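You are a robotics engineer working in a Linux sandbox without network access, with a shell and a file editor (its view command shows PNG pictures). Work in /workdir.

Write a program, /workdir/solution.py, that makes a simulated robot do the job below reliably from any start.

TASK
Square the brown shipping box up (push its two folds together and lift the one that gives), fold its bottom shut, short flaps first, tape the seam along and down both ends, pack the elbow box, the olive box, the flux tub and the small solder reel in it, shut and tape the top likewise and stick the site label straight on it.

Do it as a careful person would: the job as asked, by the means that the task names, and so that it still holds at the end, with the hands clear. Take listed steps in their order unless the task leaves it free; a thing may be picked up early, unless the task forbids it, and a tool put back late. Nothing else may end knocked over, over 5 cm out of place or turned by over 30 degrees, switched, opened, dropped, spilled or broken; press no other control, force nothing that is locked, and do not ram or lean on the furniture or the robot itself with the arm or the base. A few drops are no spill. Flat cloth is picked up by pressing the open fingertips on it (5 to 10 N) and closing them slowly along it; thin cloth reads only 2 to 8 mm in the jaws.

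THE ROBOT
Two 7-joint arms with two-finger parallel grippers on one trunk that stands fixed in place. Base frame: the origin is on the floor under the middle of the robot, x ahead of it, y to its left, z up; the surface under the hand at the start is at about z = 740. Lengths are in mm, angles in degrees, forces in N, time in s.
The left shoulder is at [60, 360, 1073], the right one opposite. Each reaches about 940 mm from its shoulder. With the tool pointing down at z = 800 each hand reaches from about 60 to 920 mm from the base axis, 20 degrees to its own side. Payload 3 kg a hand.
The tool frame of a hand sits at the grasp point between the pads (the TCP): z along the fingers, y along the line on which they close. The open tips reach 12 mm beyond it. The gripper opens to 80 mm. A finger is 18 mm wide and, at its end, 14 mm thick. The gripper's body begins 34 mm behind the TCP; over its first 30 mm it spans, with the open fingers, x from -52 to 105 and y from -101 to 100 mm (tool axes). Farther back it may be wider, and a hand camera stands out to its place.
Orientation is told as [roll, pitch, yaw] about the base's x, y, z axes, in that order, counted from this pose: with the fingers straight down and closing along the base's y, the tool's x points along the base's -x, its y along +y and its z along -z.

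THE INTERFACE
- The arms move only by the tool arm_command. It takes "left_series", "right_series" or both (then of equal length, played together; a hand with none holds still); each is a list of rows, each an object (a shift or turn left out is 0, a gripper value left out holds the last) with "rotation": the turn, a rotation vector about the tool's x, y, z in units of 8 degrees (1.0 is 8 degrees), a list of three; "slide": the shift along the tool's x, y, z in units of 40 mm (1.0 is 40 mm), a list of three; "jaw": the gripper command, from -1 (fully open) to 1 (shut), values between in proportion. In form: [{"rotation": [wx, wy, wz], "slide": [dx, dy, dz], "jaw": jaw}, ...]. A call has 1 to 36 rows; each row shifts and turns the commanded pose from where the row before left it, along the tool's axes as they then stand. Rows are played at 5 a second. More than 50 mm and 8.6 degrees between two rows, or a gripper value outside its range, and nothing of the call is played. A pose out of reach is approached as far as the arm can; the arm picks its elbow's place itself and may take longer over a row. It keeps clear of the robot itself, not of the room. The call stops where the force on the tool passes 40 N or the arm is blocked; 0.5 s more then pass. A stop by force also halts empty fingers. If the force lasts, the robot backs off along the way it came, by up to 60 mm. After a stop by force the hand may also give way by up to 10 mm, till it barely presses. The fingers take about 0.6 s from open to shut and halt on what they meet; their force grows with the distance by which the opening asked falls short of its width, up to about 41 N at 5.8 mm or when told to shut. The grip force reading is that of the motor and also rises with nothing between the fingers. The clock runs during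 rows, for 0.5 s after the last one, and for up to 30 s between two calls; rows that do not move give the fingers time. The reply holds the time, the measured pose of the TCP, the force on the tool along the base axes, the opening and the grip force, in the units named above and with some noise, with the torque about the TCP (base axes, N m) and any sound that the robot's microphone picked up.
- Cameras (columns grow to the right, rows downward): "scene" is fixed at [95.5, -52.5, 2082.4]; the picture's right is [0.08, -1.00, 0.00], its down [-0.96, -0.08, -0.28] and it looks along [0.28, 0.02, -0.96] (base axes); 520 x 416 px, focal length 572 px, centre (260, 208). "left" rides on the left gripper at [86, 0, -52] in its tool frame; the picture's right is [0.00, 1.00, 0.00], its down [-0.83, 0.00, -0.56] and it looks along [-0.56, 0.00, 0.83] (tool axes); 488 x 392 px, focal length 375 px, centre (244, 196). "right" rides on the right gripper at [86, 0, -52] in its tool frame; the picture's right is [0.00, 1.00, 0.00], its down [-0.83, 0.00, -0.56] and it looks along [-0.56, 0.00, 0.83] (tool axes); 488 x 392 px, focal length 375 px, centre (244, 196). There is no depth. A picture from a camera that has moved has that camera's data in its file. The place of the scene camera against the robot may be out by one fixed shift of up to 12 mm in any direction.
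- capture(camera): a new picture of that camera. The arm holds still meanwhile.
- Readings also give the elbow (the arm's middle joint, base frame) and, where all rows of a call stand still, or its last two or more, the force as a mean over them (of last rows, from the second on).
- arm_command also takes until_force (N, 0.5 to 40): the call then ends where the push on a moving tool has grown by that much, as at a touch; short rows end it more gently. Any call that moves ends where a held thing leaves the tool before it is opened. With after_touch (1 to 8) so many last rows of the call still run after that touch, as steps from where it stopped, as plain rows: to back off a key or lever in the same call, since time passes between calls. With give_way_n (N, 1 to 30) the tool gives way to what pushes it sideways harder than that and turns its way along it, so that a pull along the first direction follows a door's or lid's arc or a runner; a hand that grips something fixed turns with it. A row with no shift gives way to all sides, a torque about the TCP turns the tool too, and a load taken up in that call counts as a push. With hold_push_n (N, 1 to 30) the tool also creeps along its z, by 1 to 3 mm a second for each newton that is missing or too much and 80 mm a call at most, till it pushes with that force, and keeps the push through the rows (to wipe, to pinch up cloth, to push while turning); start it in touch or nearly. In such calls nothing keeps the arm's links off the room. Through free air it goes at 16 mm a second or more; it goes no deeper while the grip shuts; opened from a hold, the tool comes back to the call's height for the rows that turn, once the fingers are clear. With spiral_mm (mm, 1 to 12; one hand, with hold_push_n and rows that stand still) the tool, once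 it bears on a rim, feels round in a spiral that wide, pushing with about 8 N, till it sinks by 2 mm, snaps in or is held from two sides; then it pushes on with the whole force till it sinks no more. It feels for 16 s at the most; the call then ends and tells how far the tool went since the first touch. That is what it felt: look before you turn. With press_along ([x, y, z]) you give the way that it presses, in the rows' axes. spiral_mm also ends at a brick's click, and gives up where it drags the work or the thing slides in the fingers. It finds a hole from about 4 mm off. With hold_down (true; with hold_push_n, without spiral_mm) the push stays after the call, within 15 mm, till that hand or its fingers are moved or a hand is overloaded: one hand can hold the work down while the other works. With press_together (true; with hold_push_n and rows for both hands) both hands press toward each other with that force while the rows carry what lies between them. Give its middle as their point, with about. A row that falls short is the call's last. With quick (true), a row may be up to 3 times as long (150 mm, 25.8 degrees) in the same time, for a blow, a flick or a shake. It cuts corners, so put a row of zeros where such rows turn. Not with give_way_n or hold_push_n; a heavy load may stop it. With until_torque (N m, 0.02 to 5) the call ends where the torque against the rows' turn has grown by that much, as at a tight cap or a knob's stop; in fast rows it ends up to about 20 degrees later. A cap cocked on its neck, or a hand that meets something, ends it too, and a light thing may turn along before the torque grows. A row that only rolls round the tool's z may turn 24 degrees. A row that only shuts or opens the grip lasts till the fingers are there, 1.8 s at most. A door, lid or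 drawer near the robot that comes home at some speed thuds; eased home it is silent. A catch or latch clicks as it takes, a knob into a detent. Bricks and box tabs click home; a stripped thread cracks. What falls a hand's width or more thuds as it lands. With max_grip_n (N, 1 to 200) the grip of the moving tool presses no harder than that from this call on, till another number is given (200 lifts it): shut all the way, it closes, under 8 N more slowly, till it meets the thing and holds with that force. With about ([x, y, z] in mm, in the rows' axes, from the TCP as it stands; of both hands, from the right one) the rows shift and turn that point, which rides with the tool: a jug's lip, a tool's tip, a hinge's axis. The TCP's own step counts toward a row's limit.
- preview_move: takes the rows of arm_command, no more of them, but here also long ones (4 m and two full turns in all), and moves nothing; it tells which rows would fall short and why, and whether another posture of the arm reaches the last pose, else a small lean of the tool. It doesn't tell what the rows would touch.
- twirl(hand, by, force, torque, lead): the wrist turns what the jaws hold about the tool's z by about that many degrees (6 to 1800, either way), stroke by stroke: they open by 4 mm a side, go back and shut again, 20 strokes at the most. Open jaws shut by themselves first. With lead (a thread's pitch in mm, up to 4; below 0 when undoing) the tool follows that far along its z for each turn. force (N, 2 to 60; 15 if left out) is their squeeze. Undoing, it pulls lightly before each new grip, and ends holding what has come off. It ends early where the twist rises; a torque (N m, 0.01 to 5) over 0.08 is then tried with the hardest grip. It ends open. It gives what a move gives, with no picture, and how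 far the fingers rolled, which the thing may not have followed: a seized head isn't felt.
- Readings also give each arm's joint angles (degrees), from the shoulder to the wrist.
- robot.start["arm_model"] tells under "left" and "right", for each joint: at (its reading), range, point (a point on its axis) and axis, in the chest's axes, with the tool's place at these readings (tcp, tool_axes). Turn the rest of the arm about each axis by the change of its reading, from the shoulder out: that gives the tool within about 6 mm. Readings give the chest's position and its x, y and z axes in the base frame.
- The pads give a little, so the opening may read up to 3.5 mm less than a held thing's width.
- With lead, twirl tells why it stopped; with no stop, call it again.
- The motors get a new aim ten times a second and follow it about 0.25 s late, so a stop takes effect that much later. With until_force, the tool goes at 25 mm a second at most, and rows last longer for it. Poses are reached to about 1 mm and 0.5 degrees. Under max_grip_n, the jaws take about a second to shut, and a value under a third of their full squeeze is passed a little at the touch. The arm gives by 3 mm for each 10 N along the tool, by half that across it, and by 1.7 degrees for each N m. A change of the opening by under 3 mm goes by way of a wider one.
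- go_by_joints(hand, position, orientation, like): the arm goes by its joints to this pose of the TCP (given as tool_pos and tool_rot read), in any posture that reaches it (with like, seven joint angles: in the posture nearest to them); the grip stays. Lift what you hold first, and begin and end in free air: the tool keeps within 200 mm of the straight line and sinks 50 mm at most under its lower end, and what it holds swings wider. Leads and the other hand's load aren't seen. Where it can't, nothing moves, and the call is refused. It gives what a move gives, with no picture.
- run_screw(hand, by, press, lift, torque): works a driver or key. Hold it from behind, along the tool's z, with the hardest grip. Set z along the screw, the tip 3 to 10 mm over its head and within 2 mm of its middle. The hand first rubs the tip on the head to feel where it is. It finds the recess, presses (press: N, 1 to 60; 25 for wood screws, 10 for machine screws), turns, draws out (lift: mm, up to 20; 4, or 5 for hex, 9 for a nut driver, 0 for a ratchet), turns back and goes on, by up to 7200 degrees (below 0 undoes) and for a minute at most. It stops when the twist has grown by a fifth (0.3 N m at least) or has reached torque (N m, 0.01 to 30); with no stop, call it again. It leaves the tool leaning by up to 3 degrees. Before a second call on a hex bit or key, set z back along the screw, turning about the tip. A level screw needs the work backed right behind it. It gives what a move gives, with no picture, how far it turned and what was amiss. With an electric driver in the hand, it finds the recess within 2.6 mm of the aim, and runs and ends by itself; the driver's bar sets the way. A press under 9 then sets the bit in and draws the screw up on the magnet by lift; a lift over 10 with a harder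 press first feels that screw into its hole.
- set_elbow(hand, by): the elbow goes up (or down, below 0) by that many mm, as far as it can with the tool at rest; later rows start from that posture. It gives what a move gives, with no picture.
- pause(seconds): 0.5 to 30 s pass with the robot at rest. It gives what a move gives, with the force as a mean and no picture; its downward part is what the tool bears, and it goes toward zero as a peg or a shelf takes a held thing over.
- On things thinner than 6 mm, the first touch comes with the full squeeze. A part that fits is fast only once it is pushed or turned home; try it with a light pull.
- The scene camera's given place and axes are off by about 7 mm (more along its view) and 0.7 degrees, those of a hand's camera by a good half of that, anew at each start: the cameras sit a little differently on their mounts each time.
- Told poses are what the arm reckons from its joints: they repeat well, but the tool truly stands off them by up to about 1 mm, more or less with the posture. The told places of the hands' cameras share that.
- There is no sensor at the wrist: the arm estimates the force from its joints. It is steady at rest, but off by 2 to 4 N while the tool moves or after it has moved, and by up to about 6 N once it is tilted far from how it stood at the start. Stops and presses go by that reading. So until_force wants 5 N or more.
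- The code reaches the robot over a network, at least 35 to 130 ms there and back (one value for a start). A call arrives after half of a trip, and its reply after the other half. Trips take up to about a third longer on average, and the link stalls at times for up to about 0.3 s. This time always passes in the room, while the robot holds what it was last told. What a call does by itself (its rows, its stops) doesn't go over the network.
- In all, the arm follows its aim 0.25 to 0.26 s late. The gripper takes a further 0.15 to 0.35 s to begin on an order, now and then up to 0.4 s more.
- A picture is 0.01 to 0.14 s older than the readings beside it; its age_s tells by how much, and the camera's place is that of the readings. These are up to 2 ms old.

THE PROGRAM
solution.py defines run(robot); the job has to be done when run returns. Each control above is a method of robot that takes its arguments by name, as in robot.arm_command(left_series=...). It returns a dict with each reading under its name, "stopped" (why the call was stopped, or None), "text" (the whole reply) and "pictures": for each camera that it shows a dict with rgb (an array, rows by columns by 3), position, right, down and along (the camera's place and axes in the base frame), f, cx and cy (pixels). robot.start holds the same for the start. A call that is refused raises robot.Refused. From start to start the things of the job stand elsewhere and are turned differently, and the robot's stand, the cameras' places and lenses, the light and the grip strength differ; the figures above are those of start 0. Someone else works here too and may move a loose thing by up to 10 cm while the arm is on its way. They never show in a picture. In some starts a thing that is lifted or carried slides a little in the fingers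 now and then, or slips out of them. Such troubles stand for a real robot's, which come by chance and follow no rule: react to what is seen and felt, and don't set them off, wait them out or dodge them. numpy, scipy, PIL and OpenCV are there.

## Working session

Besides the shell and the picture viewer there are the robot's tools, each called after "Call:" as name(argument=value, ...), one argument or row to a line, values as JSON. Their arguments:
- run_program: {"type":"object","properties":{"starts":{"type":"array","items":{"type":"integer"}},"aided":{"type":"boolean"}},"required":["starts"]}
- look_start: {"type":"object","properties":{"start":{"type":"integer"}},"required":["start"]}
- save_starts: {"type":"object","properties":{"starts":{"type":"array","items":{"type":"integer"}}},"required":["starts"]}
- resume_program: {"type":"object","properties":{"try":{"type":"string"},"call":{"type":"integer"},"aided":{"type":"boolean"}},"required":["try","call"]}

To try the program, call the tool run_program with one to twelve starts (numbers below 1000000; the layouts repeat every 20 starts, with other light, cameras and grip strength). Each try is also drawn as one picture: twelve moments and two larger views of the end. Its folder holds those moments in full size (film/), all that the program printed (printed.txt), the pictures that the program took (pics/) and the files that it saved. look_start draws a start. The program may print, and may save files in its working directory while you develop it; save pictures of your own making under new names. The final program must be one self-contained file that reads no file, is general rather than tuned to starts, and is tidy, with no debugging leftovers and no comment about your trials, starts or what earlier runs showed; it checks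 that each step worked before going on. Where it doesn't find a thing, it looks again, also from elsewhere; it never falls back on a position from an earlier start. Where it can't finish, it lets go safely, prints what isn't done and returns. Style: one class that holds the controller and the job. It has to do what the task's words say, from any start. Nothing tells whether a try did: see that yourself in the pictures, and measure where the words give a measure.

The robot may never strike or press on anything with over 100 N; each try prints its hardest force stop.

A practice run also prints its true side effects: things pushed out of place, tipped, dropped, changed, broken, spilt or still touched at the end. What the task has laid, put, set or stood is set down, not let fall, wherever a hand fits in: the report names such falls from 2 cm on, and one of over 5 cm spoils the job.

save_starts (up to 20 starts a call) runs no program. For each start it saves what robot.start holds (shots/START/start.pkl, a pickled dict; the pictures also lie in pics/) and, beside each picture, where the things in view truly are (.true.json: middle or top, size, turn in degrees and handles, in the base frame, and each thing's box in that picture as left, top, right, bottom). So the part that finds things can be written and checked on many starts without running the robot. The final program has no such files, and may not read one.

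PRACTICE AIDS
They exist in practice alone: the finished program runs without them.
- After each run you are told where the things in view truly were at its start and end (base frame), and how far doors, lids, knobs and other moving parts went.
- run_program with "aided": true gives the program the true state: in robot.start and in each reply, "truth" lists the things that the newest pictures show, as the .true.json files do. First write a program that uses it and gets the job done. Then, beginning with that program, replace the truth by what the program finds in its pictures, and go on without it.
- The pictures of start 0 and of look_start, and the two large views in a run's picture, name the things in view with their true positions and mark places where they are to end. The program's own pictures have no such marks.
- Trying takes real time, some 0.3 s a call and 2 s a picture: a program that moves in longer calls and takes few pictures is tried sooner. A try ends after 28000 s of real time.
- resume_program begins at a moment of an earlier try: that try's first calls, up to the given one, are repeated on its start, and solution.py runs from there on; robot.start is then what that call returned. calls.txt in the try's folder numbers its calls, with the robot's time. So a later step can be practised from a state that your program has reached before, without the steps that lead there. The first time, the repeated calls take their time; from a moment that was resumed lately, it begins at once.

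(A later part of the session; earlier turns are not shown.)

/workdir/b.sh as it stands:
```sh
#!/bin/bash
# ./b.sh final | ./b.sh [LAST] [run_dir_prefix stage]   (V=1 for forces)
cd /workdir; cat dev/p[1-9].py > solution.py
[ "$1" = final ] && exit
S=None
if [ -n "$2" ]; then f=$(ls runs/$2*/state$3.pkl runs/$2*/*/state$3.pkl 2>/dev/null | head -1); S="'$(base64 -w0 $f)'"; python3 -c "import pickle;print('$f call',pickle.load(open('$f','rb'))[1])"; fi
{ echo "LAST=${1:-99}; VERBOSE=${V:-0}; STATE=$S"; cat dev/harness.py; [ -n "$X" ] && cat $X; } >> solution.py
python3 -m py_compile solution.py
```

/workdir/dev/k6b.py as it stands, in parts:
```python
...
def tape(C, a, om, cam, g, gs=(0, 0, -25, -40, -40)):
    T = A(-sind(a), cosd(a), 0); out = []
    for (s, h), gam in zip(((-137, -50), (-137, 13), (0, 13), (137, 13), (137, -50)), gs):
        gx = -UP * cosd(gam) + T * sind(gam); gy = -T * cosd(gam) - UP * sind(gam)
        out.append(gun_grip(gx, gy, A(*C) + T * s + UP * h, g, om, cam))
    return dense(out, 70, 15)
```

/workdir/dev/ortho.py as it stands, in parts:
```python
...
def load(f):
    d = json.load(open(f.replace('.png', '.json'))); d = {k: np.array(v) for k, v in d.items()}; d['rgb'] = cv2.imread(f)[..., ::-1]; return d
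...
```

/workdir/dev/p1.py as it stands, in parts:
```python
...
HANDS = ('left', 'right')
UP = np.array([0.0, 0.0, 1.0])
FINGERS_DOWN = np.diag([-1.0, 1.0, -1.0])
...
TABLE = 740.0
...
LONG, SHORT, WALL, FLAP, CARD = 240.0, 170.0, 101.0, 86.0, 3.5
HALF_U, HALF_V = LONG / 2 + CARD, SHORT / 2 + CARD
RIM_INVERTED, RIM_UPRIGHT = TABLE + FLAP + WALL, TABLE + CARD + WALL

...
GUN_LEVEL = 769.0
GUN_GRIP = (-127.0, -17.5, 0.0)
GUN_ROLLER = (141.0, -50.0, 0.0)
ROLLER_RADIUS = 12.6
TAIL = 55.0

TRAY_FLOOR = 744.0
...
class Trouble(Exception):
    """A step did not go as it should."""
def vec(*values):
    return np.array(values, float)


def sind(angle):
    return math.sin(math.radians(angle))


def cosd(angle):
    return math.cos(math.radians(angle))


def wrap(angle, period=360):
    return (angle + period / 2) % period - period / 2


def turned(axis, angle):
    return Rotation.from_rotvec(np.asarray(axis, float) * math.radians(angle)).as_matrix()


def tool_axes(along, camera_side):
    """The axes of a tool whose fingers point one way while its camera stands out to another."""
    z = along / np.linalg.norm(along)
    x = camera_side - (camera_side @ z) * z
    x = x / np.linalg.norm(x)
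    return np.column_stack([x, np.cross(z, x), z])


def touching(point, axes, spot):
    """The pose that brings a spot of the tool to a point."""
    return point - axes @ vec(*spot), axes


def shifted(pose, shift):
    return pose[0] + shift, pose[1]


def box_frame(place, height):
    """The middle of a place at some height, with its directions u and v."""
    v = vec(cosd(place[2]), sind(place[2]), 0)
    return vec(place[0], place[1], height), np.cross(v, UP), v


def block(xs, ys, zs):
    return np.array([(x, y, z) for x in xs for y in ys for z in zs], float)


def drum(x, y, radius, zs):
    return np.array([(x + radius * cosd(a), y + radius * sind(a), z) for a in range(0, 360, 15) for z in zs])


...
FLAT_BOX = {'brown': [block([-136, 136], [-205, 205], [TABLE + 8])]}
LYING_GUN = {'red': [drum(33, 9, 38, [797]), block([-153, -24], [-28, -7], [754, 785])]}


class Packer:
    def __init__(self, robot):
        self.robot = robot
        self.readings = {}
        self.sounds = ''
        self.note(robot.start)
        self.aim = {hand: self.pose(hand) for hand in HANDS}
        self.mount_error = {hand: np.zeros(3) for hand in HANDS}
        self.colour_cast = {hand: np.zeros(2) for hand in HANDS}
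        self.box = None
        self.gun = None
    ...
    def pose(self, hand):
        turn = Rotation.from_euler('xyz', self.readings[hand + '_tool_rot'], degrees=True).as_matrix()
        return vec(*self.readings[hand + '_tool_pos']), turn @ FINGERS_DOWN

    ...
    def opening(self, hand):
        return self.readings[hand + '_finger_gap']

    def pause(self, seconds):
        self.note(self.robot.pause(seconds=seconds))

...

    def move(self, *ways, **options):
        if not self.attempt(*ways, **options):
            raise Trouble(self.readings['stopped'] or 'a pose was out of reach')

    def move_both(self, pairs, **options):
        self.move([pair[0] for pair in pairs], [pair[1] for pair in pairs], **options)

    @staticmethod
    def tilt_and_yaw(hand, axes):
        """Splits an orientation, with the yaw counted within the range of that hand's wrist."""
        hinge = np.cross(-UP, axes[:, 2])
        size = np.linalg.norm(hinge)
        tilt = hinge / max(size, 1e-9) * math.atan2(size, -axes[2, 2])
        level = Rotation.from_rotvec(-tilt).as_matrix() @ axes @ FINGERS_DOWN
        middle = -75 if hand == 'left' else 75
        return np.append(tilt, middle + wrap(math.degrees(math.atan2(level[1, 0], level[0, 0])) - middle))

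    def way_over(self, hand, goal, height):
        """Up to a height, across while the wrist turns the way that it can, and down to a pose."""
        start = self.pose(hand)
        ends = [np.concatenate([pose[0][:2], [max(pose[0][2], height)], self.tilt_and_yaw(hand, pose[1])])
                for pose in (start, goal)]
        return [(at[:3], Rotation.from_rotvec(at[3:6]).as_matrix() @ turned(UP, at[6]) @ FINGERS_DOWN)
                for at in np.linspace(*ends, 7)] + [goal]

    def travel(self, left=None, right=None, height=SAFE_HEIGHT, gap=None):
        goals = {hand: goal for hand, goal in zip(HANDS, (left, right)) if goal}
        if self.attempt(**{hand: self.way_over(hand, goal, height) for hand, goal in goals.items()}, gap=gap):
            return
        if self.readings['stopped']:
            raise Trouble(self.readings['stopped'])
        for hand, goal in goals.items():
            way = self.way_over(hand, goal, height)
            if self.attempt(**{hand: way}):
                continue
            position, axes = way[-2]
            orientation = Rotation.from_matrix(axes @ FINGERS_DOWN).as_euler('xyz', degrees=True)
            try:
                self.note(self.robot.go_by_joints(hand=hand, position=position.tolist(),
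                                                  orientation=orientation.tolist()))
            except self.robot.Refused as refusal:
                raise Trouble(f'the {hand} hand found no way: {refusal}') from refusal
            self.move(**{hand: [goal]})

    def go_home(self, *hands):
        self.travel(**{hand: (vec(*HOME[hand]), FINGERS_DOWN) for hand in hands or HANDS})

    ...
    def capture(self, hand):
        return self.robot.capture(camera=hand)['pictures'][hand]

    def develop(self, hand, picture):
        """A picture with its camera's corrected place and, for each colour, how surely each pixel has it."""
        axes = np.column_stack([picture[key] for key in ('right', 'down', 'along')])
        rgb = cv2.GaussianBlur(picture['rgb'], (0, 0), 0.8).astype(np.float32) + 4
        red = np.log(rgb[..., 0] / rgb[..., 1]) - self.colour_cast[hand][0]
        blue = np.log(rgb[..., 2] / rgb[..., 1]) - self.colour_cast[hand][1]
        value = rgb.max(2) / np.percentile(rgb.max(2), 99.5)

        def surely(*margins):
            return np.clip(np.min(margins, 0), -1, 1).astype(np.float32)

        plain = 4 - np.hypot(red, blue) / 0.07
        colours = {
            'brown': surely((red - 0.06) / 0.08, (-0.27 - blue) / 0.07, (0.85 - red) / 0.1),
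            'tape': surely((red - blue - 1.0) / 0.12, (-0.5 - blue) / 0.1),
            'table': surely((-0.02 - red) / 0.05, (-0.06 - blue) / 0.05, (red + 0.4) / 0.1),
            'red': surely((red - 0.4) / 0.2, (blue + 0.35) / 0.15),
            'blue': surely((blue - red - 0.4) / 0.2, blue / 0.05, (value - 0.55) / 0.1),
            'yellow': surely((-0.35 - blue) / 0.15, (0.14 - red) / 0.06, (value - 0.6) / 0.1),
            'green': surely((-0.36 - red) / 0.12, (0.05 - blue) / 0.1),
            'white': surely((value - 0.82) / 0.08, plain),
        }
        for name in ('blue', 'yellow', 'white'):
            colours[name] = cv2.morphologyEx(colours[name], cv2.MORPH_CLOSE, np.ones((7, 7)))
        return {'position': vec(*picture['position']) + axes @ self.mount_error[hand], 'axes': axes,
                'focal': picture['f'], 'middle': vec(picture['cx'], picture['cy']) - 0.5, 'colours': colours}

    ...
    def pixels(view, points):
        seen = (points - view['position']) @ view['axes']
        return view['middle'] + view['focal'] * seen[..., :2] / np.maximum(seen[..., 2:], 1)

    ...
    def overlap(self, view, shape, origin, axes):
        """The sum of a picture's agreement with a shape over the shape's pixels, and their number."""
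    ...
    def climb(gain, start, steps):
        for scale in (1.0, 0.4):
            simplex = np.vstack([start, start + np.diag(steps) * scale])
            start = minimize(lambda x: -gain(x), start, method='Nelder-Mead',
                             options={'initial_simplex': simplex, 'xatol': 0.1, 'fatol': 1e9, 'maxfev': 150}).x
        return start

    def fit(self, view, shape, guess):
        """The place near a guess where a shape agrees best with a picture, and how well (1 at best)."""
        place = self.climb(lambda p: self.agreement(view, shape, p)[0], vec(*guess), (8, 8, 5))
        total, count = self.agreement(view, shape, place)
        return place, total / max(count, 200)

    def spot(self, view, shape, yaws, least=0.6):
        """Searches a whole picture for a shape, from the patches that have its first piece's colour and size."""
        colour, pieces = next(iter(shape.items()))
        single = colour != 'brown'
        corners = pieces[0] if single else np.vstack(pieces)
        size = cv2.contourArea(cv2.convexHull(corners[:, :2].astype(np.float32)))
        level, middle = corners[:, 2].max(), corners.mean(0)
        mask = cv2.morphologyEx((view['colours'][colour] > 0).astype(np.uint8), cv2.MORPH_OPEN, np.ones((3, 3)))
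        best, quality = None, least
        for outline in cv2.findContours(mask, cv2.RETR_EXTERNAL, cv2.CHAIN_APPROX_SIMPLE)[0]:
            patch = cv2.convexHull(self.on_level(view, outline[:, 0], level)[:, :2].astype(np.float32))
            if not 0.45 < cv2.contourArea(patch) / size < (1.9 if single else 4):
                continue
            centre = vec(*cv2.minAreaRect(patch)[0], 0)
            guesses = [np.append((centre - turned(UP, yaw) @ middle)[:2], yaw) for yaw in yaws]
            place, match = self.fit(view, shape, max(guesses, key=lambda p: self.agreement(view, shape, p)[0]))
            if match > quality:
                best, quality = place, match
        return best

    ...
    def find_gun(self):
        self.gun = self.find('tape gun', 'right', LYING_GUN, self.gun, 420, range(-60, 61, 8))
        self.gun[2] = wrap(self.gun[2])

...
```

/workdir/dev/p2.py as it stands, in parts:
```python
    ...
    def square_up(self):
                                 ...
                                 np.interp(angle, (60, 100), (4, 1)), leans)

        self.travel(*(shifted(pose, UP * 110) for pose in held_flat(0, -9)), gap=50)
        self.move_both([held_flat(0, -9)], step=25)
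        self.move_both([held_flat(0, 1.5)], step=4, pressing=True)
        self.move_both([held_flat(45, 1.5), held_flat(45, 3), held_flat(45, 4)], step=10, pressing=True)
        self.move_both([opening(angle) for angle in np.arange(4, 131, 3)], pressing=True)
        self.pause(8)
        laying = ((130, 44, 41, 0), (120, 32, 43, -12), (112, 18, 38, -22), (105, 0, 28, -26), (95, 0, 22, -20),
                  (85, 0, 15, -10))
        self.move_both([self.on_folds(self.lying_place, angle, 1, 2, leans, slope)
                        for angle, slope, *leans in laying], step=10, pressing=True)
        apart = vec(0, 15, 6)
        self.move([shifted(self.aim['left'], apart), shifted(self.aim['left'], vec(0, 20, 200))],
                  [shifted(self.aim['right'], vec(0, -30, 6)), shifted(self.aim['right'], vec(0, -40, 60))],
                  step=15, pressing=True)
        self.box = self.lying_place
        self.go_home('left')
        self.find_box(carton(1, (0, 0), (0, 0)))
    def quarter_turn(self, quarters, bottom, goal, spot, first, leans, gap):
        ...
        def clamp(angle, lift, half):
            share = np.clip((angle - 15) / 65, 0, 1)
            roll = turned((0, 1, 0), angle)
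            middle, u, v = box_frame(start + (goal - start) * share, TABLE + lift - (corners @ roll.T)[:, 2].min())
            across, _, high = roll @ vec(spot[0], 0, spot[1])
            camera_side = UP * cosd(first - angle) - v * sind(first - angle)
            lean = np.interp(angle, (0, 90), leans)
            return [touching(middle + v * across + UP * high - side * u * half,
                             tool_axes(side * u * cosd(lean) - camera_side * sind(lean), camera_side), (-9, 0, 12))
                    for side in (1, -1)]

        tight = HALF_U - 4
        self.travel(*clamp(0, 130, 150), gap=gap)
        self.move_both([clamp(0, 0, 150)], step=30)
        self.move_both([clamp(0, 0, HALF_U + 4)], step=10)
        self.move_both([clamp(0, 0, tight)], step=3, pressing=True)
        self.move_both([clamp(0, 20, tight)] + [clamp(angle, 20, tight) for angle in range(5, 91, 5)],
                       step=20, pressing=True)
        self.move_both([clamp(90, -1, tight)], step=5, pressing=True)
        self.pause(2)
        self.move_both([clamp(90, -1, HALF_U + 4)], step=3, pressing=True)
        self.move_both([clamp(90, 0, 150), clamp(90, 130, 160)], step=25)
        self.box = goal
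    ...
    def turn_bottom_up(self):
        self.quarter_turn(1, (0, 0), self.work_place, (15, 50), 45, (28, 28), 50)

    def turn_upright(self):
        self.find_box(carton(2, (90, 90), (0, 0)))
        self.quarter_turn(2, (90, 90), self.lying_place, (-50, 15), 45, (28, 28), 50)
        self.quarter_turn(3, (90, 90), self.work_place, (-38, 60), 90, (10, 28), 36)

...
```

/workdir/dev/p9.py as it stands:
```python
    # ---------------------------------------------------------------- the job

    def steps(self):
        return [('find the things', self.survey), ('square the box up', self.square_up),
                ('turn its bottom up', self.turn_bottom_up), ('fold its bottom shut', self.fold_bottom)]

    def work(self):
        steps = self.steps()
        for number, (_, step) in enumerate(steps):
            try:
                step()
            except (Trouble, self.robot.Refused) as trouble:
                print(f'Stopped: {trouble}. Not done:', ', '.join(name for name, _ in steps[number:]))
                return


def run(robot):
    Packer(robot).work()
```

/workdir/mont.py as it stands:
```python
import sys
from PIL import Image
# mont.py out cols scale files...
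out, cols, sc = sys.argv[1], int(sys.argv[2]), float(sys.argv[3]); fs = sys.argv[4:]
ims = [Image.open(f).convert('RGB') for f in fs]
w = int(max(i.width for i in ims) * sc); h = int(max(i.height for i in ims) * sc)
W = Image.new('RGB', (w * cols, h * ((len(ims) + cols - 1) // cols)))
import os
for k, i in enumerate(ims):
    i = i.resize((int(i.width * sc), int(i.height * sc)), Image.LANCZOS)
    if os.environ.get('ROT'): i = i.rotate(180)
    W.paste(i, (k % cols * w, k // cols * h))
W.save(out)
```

```bash
cd /workdir; python3 - <<'EOF'
import re
p=open('dev/p1.py').read()
old=p[p.index("    @staticmethod\n    def tilt_and_yaw"):p.index("    def travel(")]
new='''    @staticmethod
    def tilt_and_yaw(axes, near):
        """Splits an orientation into a tilt and a yaw, which is counted within half a turn of a given one."""
        hinge = np.cross(-UP, axes[:, 2])
        size = np.linalg.norm(hinge)
        tilt = hinge / max(size, 1e-9) * math.atan2(size, -axes[2, 2])
        level = Rotation.from_rotvec(-tilt).as_matrix() @ axes @ FINGERS_DOWN
        return np.append(tilt, near + wrap(math.degrees(math.atan2(level[1, 0], level[0, 0])) - near))

    def way_over(self, hand, goal, height):
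        """Up to a height, across while the wrist turns the way that it can, and down to a pose."""
        sense = 1 if hand == 'left' else -1
        rolled = sense * (self.readings[hand + '_joint angles'][6] - 30)
        ends = [np.concatenate([position[:2], [max(position[2], height)], self.tilt_and_yaw(axes, near)])
                for (position, axes), near in ((self.pose(hand), rolled), (goal, -sense * 75))]
        return [(at[:3], Rotation.from_rotvec(at[3:6]).as_matrix() @ turned(UP, at[6]) @ FINGERS_DOWN)
                for at in np.linspace(*ends, 7)] + [goal]

'''
p=p.replace(old,new)
p=p.replace("""GUN_ROLLER = (141.0, -50.0, 0.0)
ROLLER_RADIUS = 12.6
""","""GUN_ROLLER = (141.0, -50.0, 0.0)
ROLLER_RADIUS = 12.6
GUN_HANGING = np.array([[0.0, 0.0, 1.0], [0.0, -1.0, 0.0], [1.0, 0.0, 0.0]])
""")
p=p.replace("RIM_INVERTED, RIM_UPRIGHT = TABLE + FLAP + WALL, TABLE + CARD + WALL","RIM_INVERTED, RIM_UPRIGHT = TABLE + FLAP + WALL, TABLE + CARD + WALL")
open('dev/p1.py','w').write(p)
p=open('dev/p2.py').read()
p=p.replace("""        laying = ((130, 44, 41, 0), (120, 32, 43, -12), (112, 18, 38, -22), (105, 0, 28, -26), (95, 0, 22, -20),
                  (85, 0, 15, -10))
""","""        laying = ((130, 44, 41, 0), (115, 40, 40, 0), (100, 34, 40, -5), (90, 26, 38, -10), (87, 16, 36, -10),
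                  (86, 9, 34, -10), (85, 4, 28, -10))
""")
p=p.replace("camera_side), (-9, 0, 12))\n                    for side in (1, -1)]","camera_side), (9, 0, 12))\n                    for side in (1, -1)]")
p=p.replace("tight = HALF_U - 4","tight = HALF_U - 9")
p=p.replace("self.move_both([clamp(0, 0, HALF_U + 4)], step=10)","self.move_both([clamp(0, 0, HALF_U + 5)], step=10)")
p=p.replace("self.work_place, (15, 50), 45, (28, 28), 50)","self.work_place, (-10, 52), 60, (28, 28), 50)")
p=p.replace("self.lying_place, (-50, 15), 45, (28, 28), 50)","self.lying_place, (-52, 15), 60, (28, 28), 50)")
open('dev/p2.py','w').write(p)
p=open('dev/p9.py').read()
p=p.replace("('fold its bottom shut', self.fold_bottom)]","('fold its bottom shut', self.fold_bottom),\n                ('take the tape gun', self.take_gun), ('tape', lambda: self.run_tape(RIM_INVERTED + CARD)),\n ('put back', self.put_gun_back), ('turn it upright', self.turn_upright)]")
open('dev/p9.py','w').write(p)
EOF
cat > dev/p3.py <<'EOF'

    # ---------------------------------------------------------------- taping

    def on_gun_handle(self, tipped, lift=0):
        """The upright right hand on the gun's handle, while the gun is tipped up on its roller by an angle."""
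        axes = turned(UP, self.gun[2])
        length = GUN_ROLLER[0] + ROLLER_RADIUS - GUN_GRIP[0]
        grip = turned((0, 1, 0), tipped) @ vec(-length, GUN_GRIP[1], GUN_LEVEL - TABLE)
        position = vec(self.gun[0], self.gun[1], TABLE + lift) + axes @ (grip + vec(length + GUN_GRIP[0], 0, 0))
        return position, axes @ turned(UP, 180) @ FINGERS_DOWN

    def take_gun(self):
        """Tips the gun up on its roller in a loose grip till it hangs in line with the fingers, and lifts it."""
        self.find_gun()
        self.travel(right=self.on_gun_handle(0, 70), height=1000, gap=60)
        self.move(right=[self.on_gun_handle(0)], step=20)
        self.grip('right', 0, 15)
        if not 17 < self.opening('right') < 27:
            raise Trouble('the tape gun was missed')
        self.move(right=[self.on_gun_handle(angle, -1.5 * sind(angle)) for angle in range(5, 91, 5)], pressing=True)
        self.grip('right', 0)
        self.move(right=[self.on_gun_handle(90, 100)], step=20)
        self.gun_in_tool = GUN_HANGING
        self.roller_in_tool = GUN_HANGING @ (vec(*GUN_ROLLER) - GUN_GRIP)
        self.capture('right')

    def put_gun_back(self):
        self.travel(right=self.on_gun_handle(90, 30), height=1150)
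        self.move(right=[self.on_gun_handle(90, -1.5)], step=6)
        self.grip('right', 0, 12)
        self.move(right=[self.on_gun_handle(angle, -1.5 * sind(angle)) for angle in range(85, -1, -5)], pressing=True)
        self.grip('right', 60)
        self.move(right=[self.on_gun_handle(0, 70)], step=25)
        self.find_gun()

    def on_roller(self, top, along, height, lean=0, across=0):
        """The right hand that puts the axis of the gun's roller at a place by the box's top."""
        middle, u, v = box_frame(self.box, top)
        nose, back = u * sind(lean) - UP * cosd(lean), -u * cosd(lean) - UP * sind(lean)
        axes = np.column_stack([nose, back, np.cross(nose, back)]) @ self.gun_in_tool.T
        return touching(middle + u * along + UP * height + v * across, axes, self.roller_in_tool)

    def on_seam(self, top, height, back=0):
        """The open left hand with a finger on each long flap, leaning away from where the tape starts."""
        middle, u, v = box_frame(self.box, top + height)
        along = (u * cosd(125) + v * sind(125)) * sind(42) - UP * cosd(42)
        return touching(middle + u * 40 - v * back, tool_axes(along, UP), (-9, 0, 12))

    def on_left_end(self, top, height):
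        """The open left hand on the top at its left end, a finger on each side of the tape."""
        middle, u, _ = box_frame(self.box, top + height)
        return touching(middle - u * 85, tool_axes(u * sind(30) - UP * cosd(30), -u), (9, 0, 12))

    def run_tape(self, top):
        """Rolls the tape up the left wall, along the seam and down the right wall, and cuts it there."""
        def roll(*places, **options):
            self.move(right=[self.on_roller(top, *place) for place in places], **options)

        wall = HALF_U + ROLLER_RADIUS
        self.travel(left=self.on_seam(top, 75, 110), gap=80)
        self.travel(right=self.on_roller(top, 220, 85, -20, 25), height=top + 330)
        roll((-wall - 25, 85, -20, 25), (-wall - 20, 10), (-wall - 12, -TAIL))
        self.move([self.on_seam(top, 75)], step=30)
        self.move([self.on_seam(top, 20), self.on_seam(top, -7)], step=10)
        self.sounds = ''
        roll((-wall + 13, -TAIL), step=4)
        self.pause(0.5)
        roll((-wall + 13, -8), step=8, pressing=True)
        roll((-wall + 16, 0), (-wall + 22, 5), (-wall + 31, 6, -5), step=5, pressing=True)
        self.move([self.on_seam(top, 25), self.on_seam(top, 25, 110)], step=20)
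        roll((0, 6, -10), (60, 6, -25), step=10, pressing=True)
        self.move([self.on_seam(top, 60, 150), shifted(self.on_left_end(top, 60), vec(-100, 60, 0)),
                   self.on_left_end(top, 30)])
        self.move([self.on_left_end(top, -6)], step=10)
        roll((105, 3, -52), step=10, turn=4, pressing=True)
        roll((wall - 8, 3, -52), (wall, -5, -52), (wall - 8, -14, -52), (wall - 14, -15, -52),
             (wall - 16, -35, -52), (wall - 16, -TAIL, -52), step=6, pressing=True)
        roll((wall - 12, -TAIL - 1, -41), step=6, turn=2, pressing=True)
        roll((wall + 65, -TAIL, -37), step=10, pressing=True)
        roll((wall + 120, 20, -20))
        self.move([self.on_left_end(top, 40)], step=20)
        self.go_home('left')
        self.capture('scene')
EOF
python3 - <<'EOF'
p=open('/workdir/dev/p2.py').read().rstrip('\n')+'\n'
open('/workdir/dev/p2.py','w').write(p)
EOF
V=1 ./b.sh 7 036 1
```

```text
runs/036_start0/state1.pkl call 6
```

Call:
resume_program(
  try="036_start0",
  call=6,
  aided=true,
)

```text
start 0: the program ran to its end; ended at 193 s after 73 calls; force stops 0; side effects: none; picture: runs/039_start0/film.png
truly, at the start (base frame, mm): elbow box middle [354.0, 299.0, 764.0], turned 6.0 degrees; brown shipping box inside top [384.0, -153.0, 828.0], turned -73.0 degrees; olive box middle [461.0, 220.0, 760.0], turned 6.0 degrees; flux tub middle [454.0, 310.0, 764.0], turned 6.0 degrees; small solder reel middle [359.0, 209.0, 759.0], turned 6.0 degrees; site label middle [590.0, 61.0, 815.0], turned -108.0 degrees; brown shipping box front top flap middle [517.0, -112.0, 742.0], turned to 0.0 degrees (shut 90.0, open 0.0); brown shipping box left top flap middle [503.0, -80.0, 749.0], turned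 to 0.0 degrees (shut 90.0, open 0.0); brown shipping box back top flap middle [567.0, -275.0, 752.0], turned to 0.0 degrees (shut 90.0, open 0.0); brown shipping box left wall middle [417.0, -106.0, 749.0], turned to 2.0 degrees (shut 90.0, open 0.0); label feeder middle [615.0, 53.0, 777.0], turned -108.0 degrees; brown shipping box back wall middle [477.0, -302.0, 752.0], turned to 178.0 degrees (shut 90.0, open 0.0); order tray middle [404.0, 259.0, 746.0], turned 6.0 degrees; shipping box leaflet middle [854.0, -196.0, 873.0], turned -93.0 degrees; brown shipping box left bottom flap middle [331.0, -133.0, 749.0], turned to 0.0 degrees (shut 90.0, open 0.0); brown shipping box front bottom flap middle [337.0, -167.0, 742.0], turned to 0.0 degrees (shut 90.0, open 0.0)
truly, at the end (base frame, mm): brown shipping box middle [405.0, -178.0, 876.0], turned -86.0 degrees; elbow box middle [354.0, 299.0, 764.0], turned 6.0 degrees; olive box middle [461.0, 220.0, 760.0], turned 6.0 degrees; flux tub middle [454.0, 310.0, 764.0], turned 6.0 degrees; small solder reel middle [359.0, 209.0, 759.0], turned 6.0 degrees; site label middle [590.0, 61.0, 815.0], turned -108.0 degrees; folded red t-shirt middle [464.0, -1039.0, 769.0], turned -89.0 degrees; order tray middle [404.0, 259.0, 746.0], turned 6.0 degrees; folded red t-shirt middle [481.0, -1034.0, 749.0], turned -91.0 degrees; brown shipping box left wall middle [484.0, -54.0, 876.0], turned to 87.7 degrees (shut 90.0, open 0.0)
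truly, parts that move: brown shipping box front top flap turns from 90 (shut) to 0 (open) degrees: 0 at the start, 0 to 0.5 on the way, 0.5 at the end; brown shipping box left top flap turns from 90 (shut) to 0 (open) degrees: 0 at the start, 0 to 0 on the way, 0 at the end; brown shipping box back top flap turns from 90 (shut) to 0 (open) degrees: 0 at the start, 0 to 0.4 on the way, 0.1 at the end; brown shipping box left wall turns from 90 (shut) to 0 (open) degrees: 2 at the start, 2 to 130.9 on the way, 87.7 at the end; brown shipping box back wall turns from 90 (shut) to 0 (open) degrees: 178 at the start, 49.1 to 178 on the way, 92.3 at the end; brown shipping box left bottom flap turns from 90 (shut) to 0 (open) degrees: 0 at the start, 0 to 149 on the way, 90.4 at the end; brown shipping box front bottom flap turns from 90 (shut) to 0 (open) degrees: 0 at the start, 0 to 89.3 on the way, 52.5 at the end; brown shipping box back bottom flap turns from 90 (shut) to 0 (open) degrees: 0 at the start, 0 to 89.6 on the way, 52.7 at the end
== 1 square the box up (call 6)
[9] found box [ 452.8 -218.    16.9] true [384.0, -153.0, 828.0] -73.0 bw=178 lw=2
[12 square_up:504] F [-1.   3.6 -0.3] [ 2.1 -3.1  0.2] 50.0 50.0
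[13 square_up:505] F [-2.2  8.8 -1. ] [ 3.5 -9.4 -2.1] 50.0 50.0
[15 square_up:506] F [1.5 7.3 2.6] [ 0.4 -2.3  3.2] 50.0 50.0
[17 square_up:510] F [ 0.  -0.1 -0.7] [-0.1 -1.2  0.1] 50.0 50.0
[18 square_up:513] F [-0.4  0.2 -1.7] [ 1.  -1.1  0.1] 50.0 50.0
[21] found box [ 489.2 -226.4   -0. ] true None None bw=97 lw=83 rw=83
== 2 turn its bottom up (call 21)
[25 quarter_turn:545] F [ 0.5 20.6  1.9] [  1.2 -17.2  -2.1] 49.9 50.2
[26 quarter_turn:546] F [ 0.9 18.7 -1.8] [  0.1 -17.   -4.9] 50.0 50.0
[27 quarter_turn:548] F [ 0.8 17.  -0.6] [  0.2 -16.6  -3.4] 50.0 50.0
[29 quarter_turn:550] F [ 0.8  1.  -0.9] [-0.2  1.2 -2.9] 50.0 50.0
[33] found box [ 491.8 -176.4    0.4] true [489.0, -181.0, 921.0] -90.0 bw=90 lw=90 rw=90
== 3 fold its bottom shut (call 33)
[36 fold_flaps:588] F [-1.9 -3.2  2.9] [1.7 4.9 2.4] 79.9 79.9
[38 fold_flaps:591] F [ 1.1  0.1 -1.1] [ 0.3 -0.5 -1.2] 79.9 79.9
[41 fold_flaps:596] F [2.4 0.5 6.3] [-3.   2.1  5.7] 0.0 0.0
[42 fold_flaps:602] F [-4.3 -0.7  7.6] [3.2 0.2 5.2] 0.0 0.0
[44 fold_flaps:604] F [ 0.  -1.1 -1.3] [-0.6 -0.7 -1.8] 0.0 0.0
[47] found box [ 493.2 -171.     3.3] true [492.0, -172.0, 921.0] -86.0 bbf=53 bw=92 fbf=52 lbf=90 lw=88 rbf=91 rw=88
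== 4 take the tape gun (call 47)
TROUBLE the tape gun was not found ['take_gun:624', 'find_gun:417', 'find:747']
```

```bash
cd /workdir; ls runs/039_start0/pics | tr '\n' ' '; python3 mont.py v/m.png 4 0.7 $(ls runs/039_start0/pics/*right.png | tail -8)
```

```text
008_right.json 008_right.png 011_right.json 011_right.png 028_right.json 028_right.png 045_right.json 045_right.png 064_right.json 064_right.png 066_right.json 066_right.png 068_right.json 068_right.png 071_right.json 071_right.png 073_right.json 073_right.png 076_right.json 076_right.png 078_right.json 078_right.png 080_right.json 080_right.png 083_right.json 083_right.png 085_right.json 085_right.png 087_right.json 087_right.png 090_right.json 090_right.png 092_right.json 092_right.png 094_right.json 094_right.png 096_right.json 096_right.png 099_right.json 099_right.png 101_right.json 101_right.png 
```

View /workdir/v/m.png

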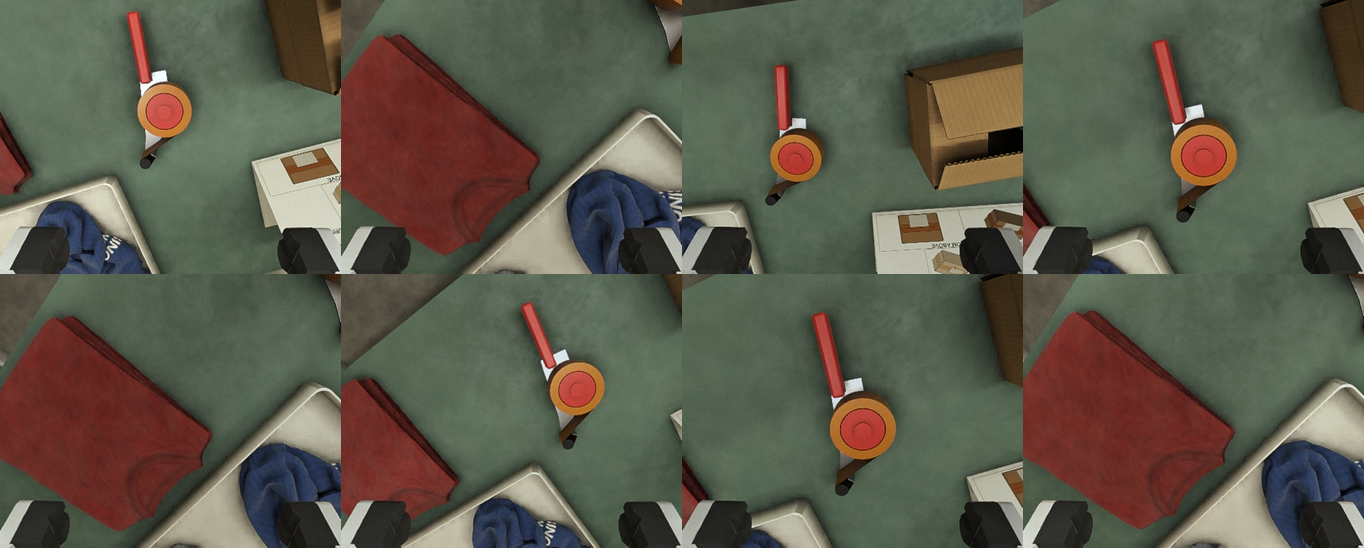

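```bash
cd /workdir; python3 - <<'EOF'
p=open('dev/p1.py').read()
p=p.replace("""LYING_GUN = {'red': [drum(33, 9, 38, [797]), block([-153, -24], [-28, -7], [754, 785])]}
""","""LYING_GUN = {'red': [drum(33, 9, 38, [797]), block([-153, -24], [-28, -7], [754, 785])],
             'tape': [drum(33 + 47 * cosd(a), 9 + 47 * sind(a), 6, [794]) for a in range(0, 360, 20)]}
""")
p=p.replace("""            if not 0.45 < cv2.contourArea(patch) / size < (1.9 if single else 4):
                continue
""","""            cut_off = outline.min() == 0 or (outline[:, 0] >= vec(*mask.shape[::-1]) - 1).any()
            if (single and cut_off) or not 0.45 < cv2.contourArea(patch) / size < (1.9 if single else 4):
                continue
""")
open('dev/p1.py','w').write(p)
EOF
cat > dev/off.py <<'EOF'
# offline helpers: load saved pictures as views
import sys, json, pickle, numpy as np, cv2, glob, os
os.chdir('/workdir')
src=''.join(open(f).read() for f in sorted(glob.glob('dev/p[1-9].py')))
exec(src)
np.set_printoptions(suppress=True, precision=1, linewidth=200)
def packer(state=None):
    s=Packer.__new__(Packer); s.mount_error={h:np.zeros(3) for h in HANDS}; s.colour_cast={h:np.zeros(2) for h in HANDS}
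    if state: s.__dict__.update(pickle.load(open(state,'rb'))[2])
    return s
def picture(f):
    j=json.load(open(f[:-4]+'.json')); j=j.get('camera',j) if isinstance(j.get('camera'),dict) else j
    j['rgb']=cv2.imread(f)[...,::-1].copy(); return j
def draw(s,f,view,shape,origin,axes,im=None):
    im=cv2.imread(f) if im is None else im
    for c,ps in shape.items():
        for p in ps:
            cv2.polylines(im,[cv2.convexHull(np.round(s.pixels(view,p@axes.T+origin)*16).astype(np.int32))],True,(255,255,0),1,cv2.LINE_AA,4)
    return im
EOF
cat runs/039_start0/pics/064_right.json; python3 - <<'EOF'
exec(open('/workdir/dev/off.py').read())
s=packer('runs/039_start0/state4.pkl'); print(s.gun)
for f in sorted(glob.glob('runs/039_start0/pics/*right.png'))[4:12]:
    v=s.develop('right',picture(f)); p=s.spot(v,LYING_GUN,range(-60,61,8)); print(f[-13:],p, p is not None and s.fit(v,LYING_GUN,p)[1])
EOF
V=1 ./b.sh 7 039 4
```

```text
{"position": [381.3, -223.1, 1332.3], "right": [-0.3911, 0.9203, 0.0036], "down": [0.8691, 0.368, 0.3306], "along": [0.3029, 0.1324, -0.9438], "f": 375.2, "cx": 244.0, "cy": 196.0, "age_s": 0.091}[ 526.9 -548.3   -9.6]
064_right.png None False
066_right.png [ 529.4 -549.    -9.1] 0.8297482952775299
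068_right.png None False
071_right.png [ 530.5 -549.1   -9.5] 0.7952373648698762
073_right.png [ 527.5 -548.9   -9.3] 0.833585058374832
076_right.png None False
078_right.png [ 528.9 -548.    -9.4] 0.8011546857771354
080_right.png [ 528.3 -549.2   -9.2] 0.8316596758473098
runs/039_start0/state4.pkl call 47
```

Call:
resume_program(
  try="039_start0",
  call=53,
  aided=true,
)

```text
start 0: the program ran to its end; ended at 272 s after 47 calls; force stops 0; side effects: none; picture: runs/040_start0/film.png
truly, at the start (base frame, mm): elbow box middle [354.0, 299.0, 764.0], turned 6.0 degrees; brown shipping box inside top [384.0, -153.0, 828.0], turned -73.0 degrees; olive box middle [461.0, 220.0, 760.0], turned 6.0 degrees; flux tub middle [454.0, 310.0, 764.0], turned 6.0 degrees; small solder reel middle [359.0, 209.0, 759.0], turned 6.0 degrees; site label middle [590.0, 61.0, 815.0], turned -108.0 degrees; brown shipping box front top flap middle [517.0, -112.0, 742.0], turned to 0.0 degrees (shut 90.0, open 0.0); brown shipping box left top flap middle [503.0, -80.0, 749.0], turned to 0.0 degrees (shut 90.0, open 0.0); brown shipping box back top flap middle [567.0, -275.0, 752.0], turned to 0.0 degrees (shut 90.0, open 0.0); brown shipping box left wall middle [417.0, -106.0, 749.0], turned to 2.0 degrees (shut 90.0, open 0.0); label feeder middle [615.0, 53.0, 777.0], turned -108.0 degrees; brown shipping box back wall middle [477.0, -302.0, 752.0], turned to 178.0 degrees (shut 90.0, open 0.0); order tray middle [404.0, 259.0, 746.0], turned 6.0 degrees; shipping box leaflet middle [854.0, -196.0, 873.0], turned -93.0 degrees; brown shipping box left bottom flap middle [331.0, -133.0, 749.0], turned to 0.0 degrees (shut 90.0, open 0.0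); brown shipping box front bottom flap middle [337.0, -167.0, 742.0], turned to 0.0 degrees (shut 90.0, open 0.0)
truly, at the end (base frame, mm): brown shipping box middle [307.0, -243.0, 876.0], turned -119.0 degrees; elbow box middle [354.0, 299.0, 764.0], turned 6.0 degrees; brown shipping box inside top [383.0, -285.0, 921.0], turned -119.0 degrees; olive box middle [461.0, 220.0, 760.0], turned 6.0 degrees; flux tub middle [454.0, 310.0, 764.0], turned 6.0 degrees; small solder reel middle [359.0, 209.0, 759.0], turned 6.0 degrees; site label middle [590.0, 61.0, 815.0], turned -108.0 degrees; brown shipping box left bottom flap middle [418.0, -218.0, 923.0], turned to 90.2 degrees (shut 90.0, open 0.0); brown shipping box left wall middle [441.0, -181.0, 876.0], turned to 87.7 degrees (shut 90.0, open 0.0); brown shipping box front bottom flap middle [333.0, -257.0, 959.0], turned to 43.3 degrees (shut 90.0, open 0.0); brown shipping box back bottom flap middle [426.0, -316.0, 953.0], turned to 52.6 degrees (shut 90.0, open 0.0); brown shipping box right bottom flap middle [344.0, -357.0, 923.0], turned to 90.7 degrees (shut 90.0, open 0.0); brown shipping box left top flap middle [441.0, -181.0, 787.0], turned to 0.0 degrees (shut 90.0, open 0.0); brown shipping box back wall middle [456.0, -333.0, 876.0], turned to 92.3 degrees (shut 90.0, open 0.0); brown shipping box right wall middle [322.0, -394.0, 876.0], turned to 87.7 degrees (shut 90.0, open 0.0); brown shipping box front top flap middle [308.0, -243.0, 783.0], turned to 1.2 degrees (shut 90.0, open 0.0)
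truly, parts that move: brown shipping box front top flap turns from 90 (shut) to 0 (open) degrees: 0 at the start, 0 to 2 on the way, 1.2 at the end; brown shipping box left top flap turns from 90 (shut) to 0 (open) degrees: 0 at the start, 0 to 0 on the way, 0 at the end; brown shipping box back top flap turns from 90 (shut) to 0 (open) degrees: 0 at the start, -0.7 to 0.4 on the way, -0.7 at the end; brown shipping box left wall turns from 90 (shut) to 0 (open) degrees: 2 at the start, 2 to 130.9 on the way, 87.7 at the end; brown shipping box back wall turns from 90 (shut) to 0 (open) degrees: 178 at the start, 49.1 to 178 on the way, 92.3 at the end; brown shipping box left bottom flap turns from 90 (shut) to 0 (open) degrees: 0 at the start, 0 to 149 on the way, 90.2 at the end; brown shipping box front bottom flap turns from 90 (shut) to 0 (open) degrees: 0 at the start, 0 to 90.3 on the way, 43.3 at the end; brown shipping box back bottom flap turns from 90 (shut) to 0 (open) degrees: 0 at the start, 0 to 90 on the way, 52.6 at the end
== 4 take the tape gun (call 47)
[49] found tape gun [ 527.8 -549.3   -9.3] true None None 
[53 take_gun:632] F [-0.4  0.9  0.3] [ 1.2 -0.1 -3.8] 0.0 22.0
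== 5 tape (call 56)
[64 roll:669] F [ 1.8 -1.5  9.8] [ 0.5  2.3 -2.7] 79.4 22.0
[65 roll:669] F [ 1.2 -1.5  9.4] [ 0.3  0.3 -3.2] 79.4 22.0
[67 roll:669] F [ 0.4 -0.6  0.7] [ 0.7  1.8 -4.6] 79.6 22.0
[70 roll:669] F [ 0.5  1.3 -1.7] [ 0.3  0.3 -6.7] 79.6 22.0
[71 roll:669] F [ 0.1 -0.2 -0.1] [ 0.2  0.8 -6.9] 79.6 22.0
[72 roll:669] F [ 1.   0.3 -0.1] [ 1.  -0.3 -6.4] 79.6 22.0
[73 roll:669] F [ 0.5 -0.4 -0.8] [ 0.7  0.9 -5.9] 79.6 22.0
== 6 put back (call 77)
[81 put_gun_back:643] F [ 0.4  0.6 -0.8] [-0.6 -0.7  5. ] 79.6 22.0
[86] found tape gun [ 527.5 -548.3   -8.9] true None None 
== 7 turn it upright (call 86)
[90] found box [ 382.4 -283.2  -29.9] true [383.0, -285.0, 921.0] -119.0 bbf=53 bw=92 fbf=43 ftf=1 lbf=90 lw=88 rbf=91 rw=88
[91 travel:245] right hand out of reach, approached as far as the arm can: row 16 (row 16: the arm would meet the robot's body; short by 9.0 mm and 7.0 degrees)
[91 travel:245] LIMIT right [-95.8 -95.2  11.9 173.7  65.5 130.1  -9.9]
[93 travel:251] right hand out of reach, approached as far as the arm can: row 2 (row 2: the arm would meet the robot's body; short by 6.0 mm and 5.0 degrees)
TROUBLE the right hand found no way: it found no way there; nothing moved ['turn_upright:563', 'quarter_turn:544']
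```

```bash
cd /workdir; sed -n '1,8p;44,56p' runs/039_start0/calls.txt
```

```text
1 3.6 s arm_command
2 3.7 s capture
3 4.1 s capture
4 6.6 s arm_command
5 6.7 s capture
6 6.9 s capture
7 9.1 s arm_command
8 11.3 s arm_command
44 132.6 s arm_command
45 136.3 s arm_command
46 140.4 s arm_command
47 140.5 s capture
48 144.0 s arm_command
49 144.1 s capture
50 147.8 s arm_command
51 147.9 s capture
52 151.3 s arm_command
53 151.4 s capture
54 153.7 s arm_command
55 153.8 s capture
56 157.4 s arm_command
```

View /workdir/runs/040_start0/film.png

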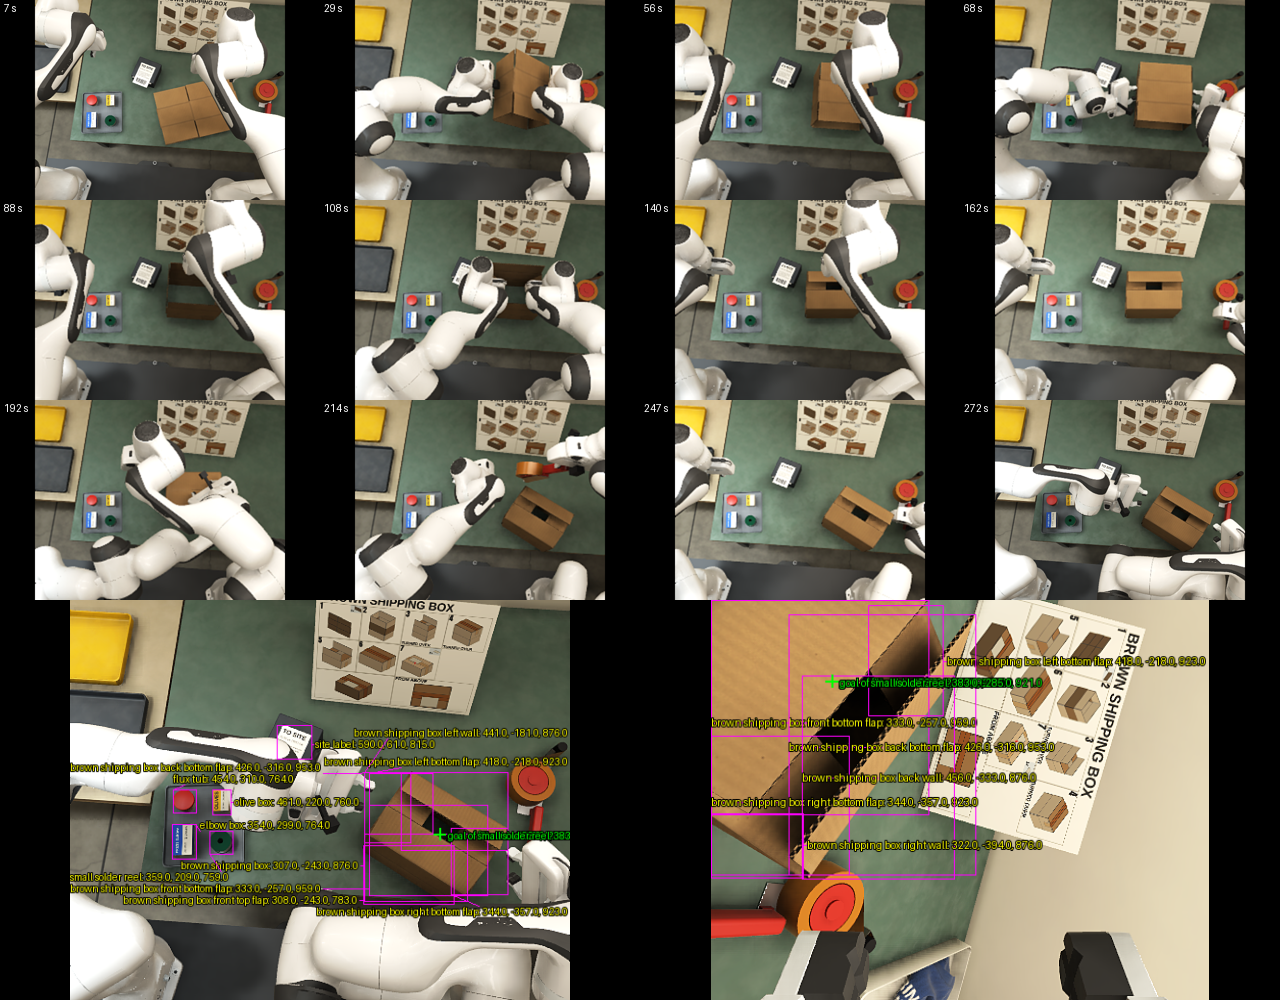

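```bash
cd /workdir; ls runs/040_start0/pics runs/040_start0/film | tr '\n' ' '; sed -n '54,100p' runs/040_start0/calls.txt | tr '\n' ';'
```

```text
runs/040_start0/film: 00_7s.png 01_29s.png 02_56s.png 03_68s.png 04_88s.png 05_108s.png 06_140s.png 07_162s.png 08_192s.png 09_214s.png 10_247s.png 11_272s.png  runs/040_start0/pics: 073_right.json 073_right.png 075_right.json 075_right.png 084_right.json 084_right.png 110_scene.json 110_scene.png 120_right.json 120_right.png 123_right.json 123_right.png 125_right.json 125_right.png 54 153.6 s arm_command;55 153.7 s capture;56 162.1 s arm_command;57 163.5 s arm_command;58 167.7 s arm_command;59 171.9 s arm_command;60 173.2 s arm_command;61 175.0 s arm_command;62 175.1 s capture;63 181.9 s arm_command;64 185.1 s arm_command;65 188.5 s arm_command;66 189.9 s arm_command;67 192.3 s arm_command;68 194.4 s arm_command;69 195.7 s pause;70 197.4 s arm_command;71 200.2 s arm_command;72 202.7 s arm_command;73 208.5 s arm_command;74 212.5 s arm_command;75 213.9 s arm_command;76 217.9 s arm_command;77 222.4 s arm_command;78 224.8 s arm_command;79 226.9 s arm_command;80 228.8 s arm_command;81 230.0 s arm_command;82 233.8 s arm_command;83 233.9 s capture;84 236.4 s arm_command;85 239.0 s arm_command;86 240.4 s arm_command;87 244.6 s arm_command;88 247.2 s arm_command;89 248.4 s arm_command;90 256.2 s arm_command;91 257.1 s arm_command;92 257.2 s capture;93 260.9 s arm_command;94 261.0 s capture;95 263.3 s arm_command;96 263.4 s capture;97 268.3 s arm_command;98 270.9 s arm_command;99 271.9 s arm_command;
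```

```bash
cd /workdir; python3 mont.py v/m.png 3 1.0 runs/040_start0/pics/084_right.png runs/040_start0/film/08_192s.png runs/040_start0/film/09_214s.png
```

```text
(no output)
```

View /workdir/v/m.png

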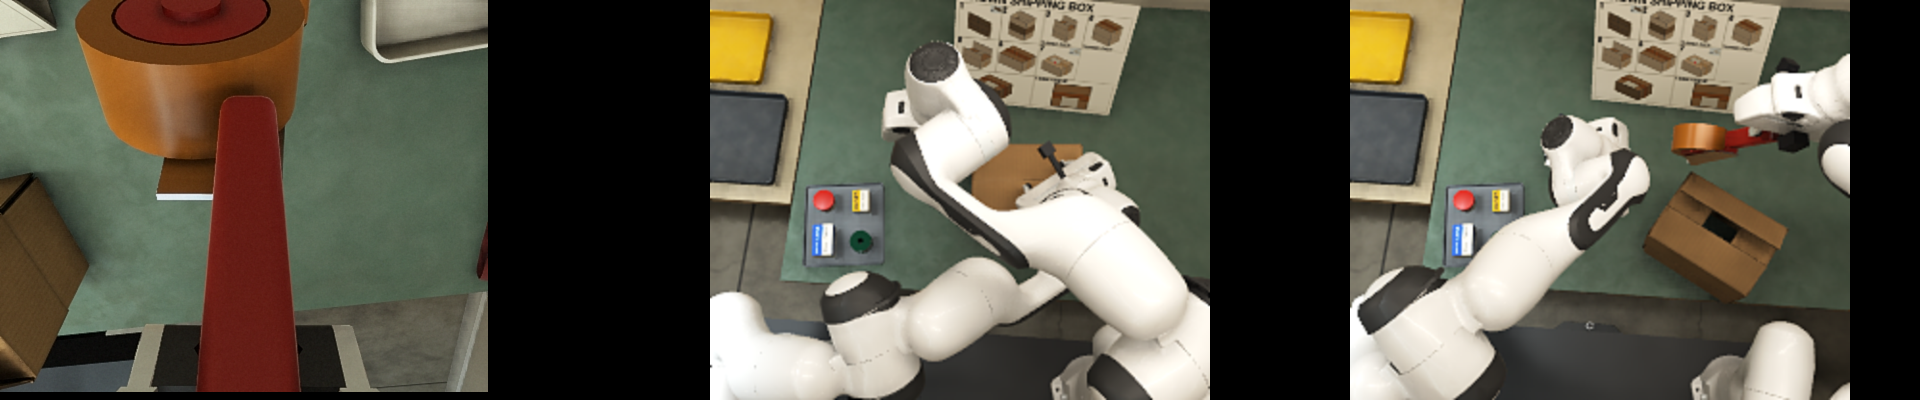

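```bash
cd /workdir; python3 - <<'EOF'
p=open('dev/p1.py').read()
p=p.replace("""

class Packer:""","""HELD_GUN = {'red': [drum(33, 9, 38, [28]), block([-140, -24], [-28, -7], [-15, 16])],
            'red or tape': [drum(33, 9, 55, [-25, 25]), block([-140, -24], [-28, -7], [-15, 16])]}


class Packer:""")
p=p.replace("""        for name in ('blue', 'yellow', 'white'):""","""        colours['red or tape'] = np.maximum(colours['red'], colours['tape'])
        for name in ('blue', 'yellow', 'white'):""")
open('dev/p1.py','w').write(p)
EOF
python3 - <<'EOF'
exec(open('/workdir/dev/off.py').read())
s=packer('runs/040_start0/state5.pkl'); f='runs/040_start0/pics/084_right.png'
v=s.develop('right',picture(f)); pos,ax=s.aim['right']
def held(x):
    axes=ax@turned((0,1,0),x[0])@GUN_HANGING
    return pos+axes@(vec(x[1],0,x[2])-GUN_GRIP),axes
x=s.climb(lambda x:s.overlap(v,HELD_GUN,*held(x))[0],vec(0,0,0),(5,5,3)); t,c=s.overlap(v,HELD_GUN,*held(x)); print(x,t/c,pos)
im=draw(s,f,v,HELD_GUN,*held(x))
cv2.imwrite('v/m.png',np.hstack([im]+[cv2.cvtColor(((v['colours'][k]+1)*127).astype(np.uint8),8) for k in ('red','red or tape')]))
EOF
```

```text
[12.1  7.5 -3.2] 0.6271295893725579 [ 705.2 -596.1 1120.6]
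```

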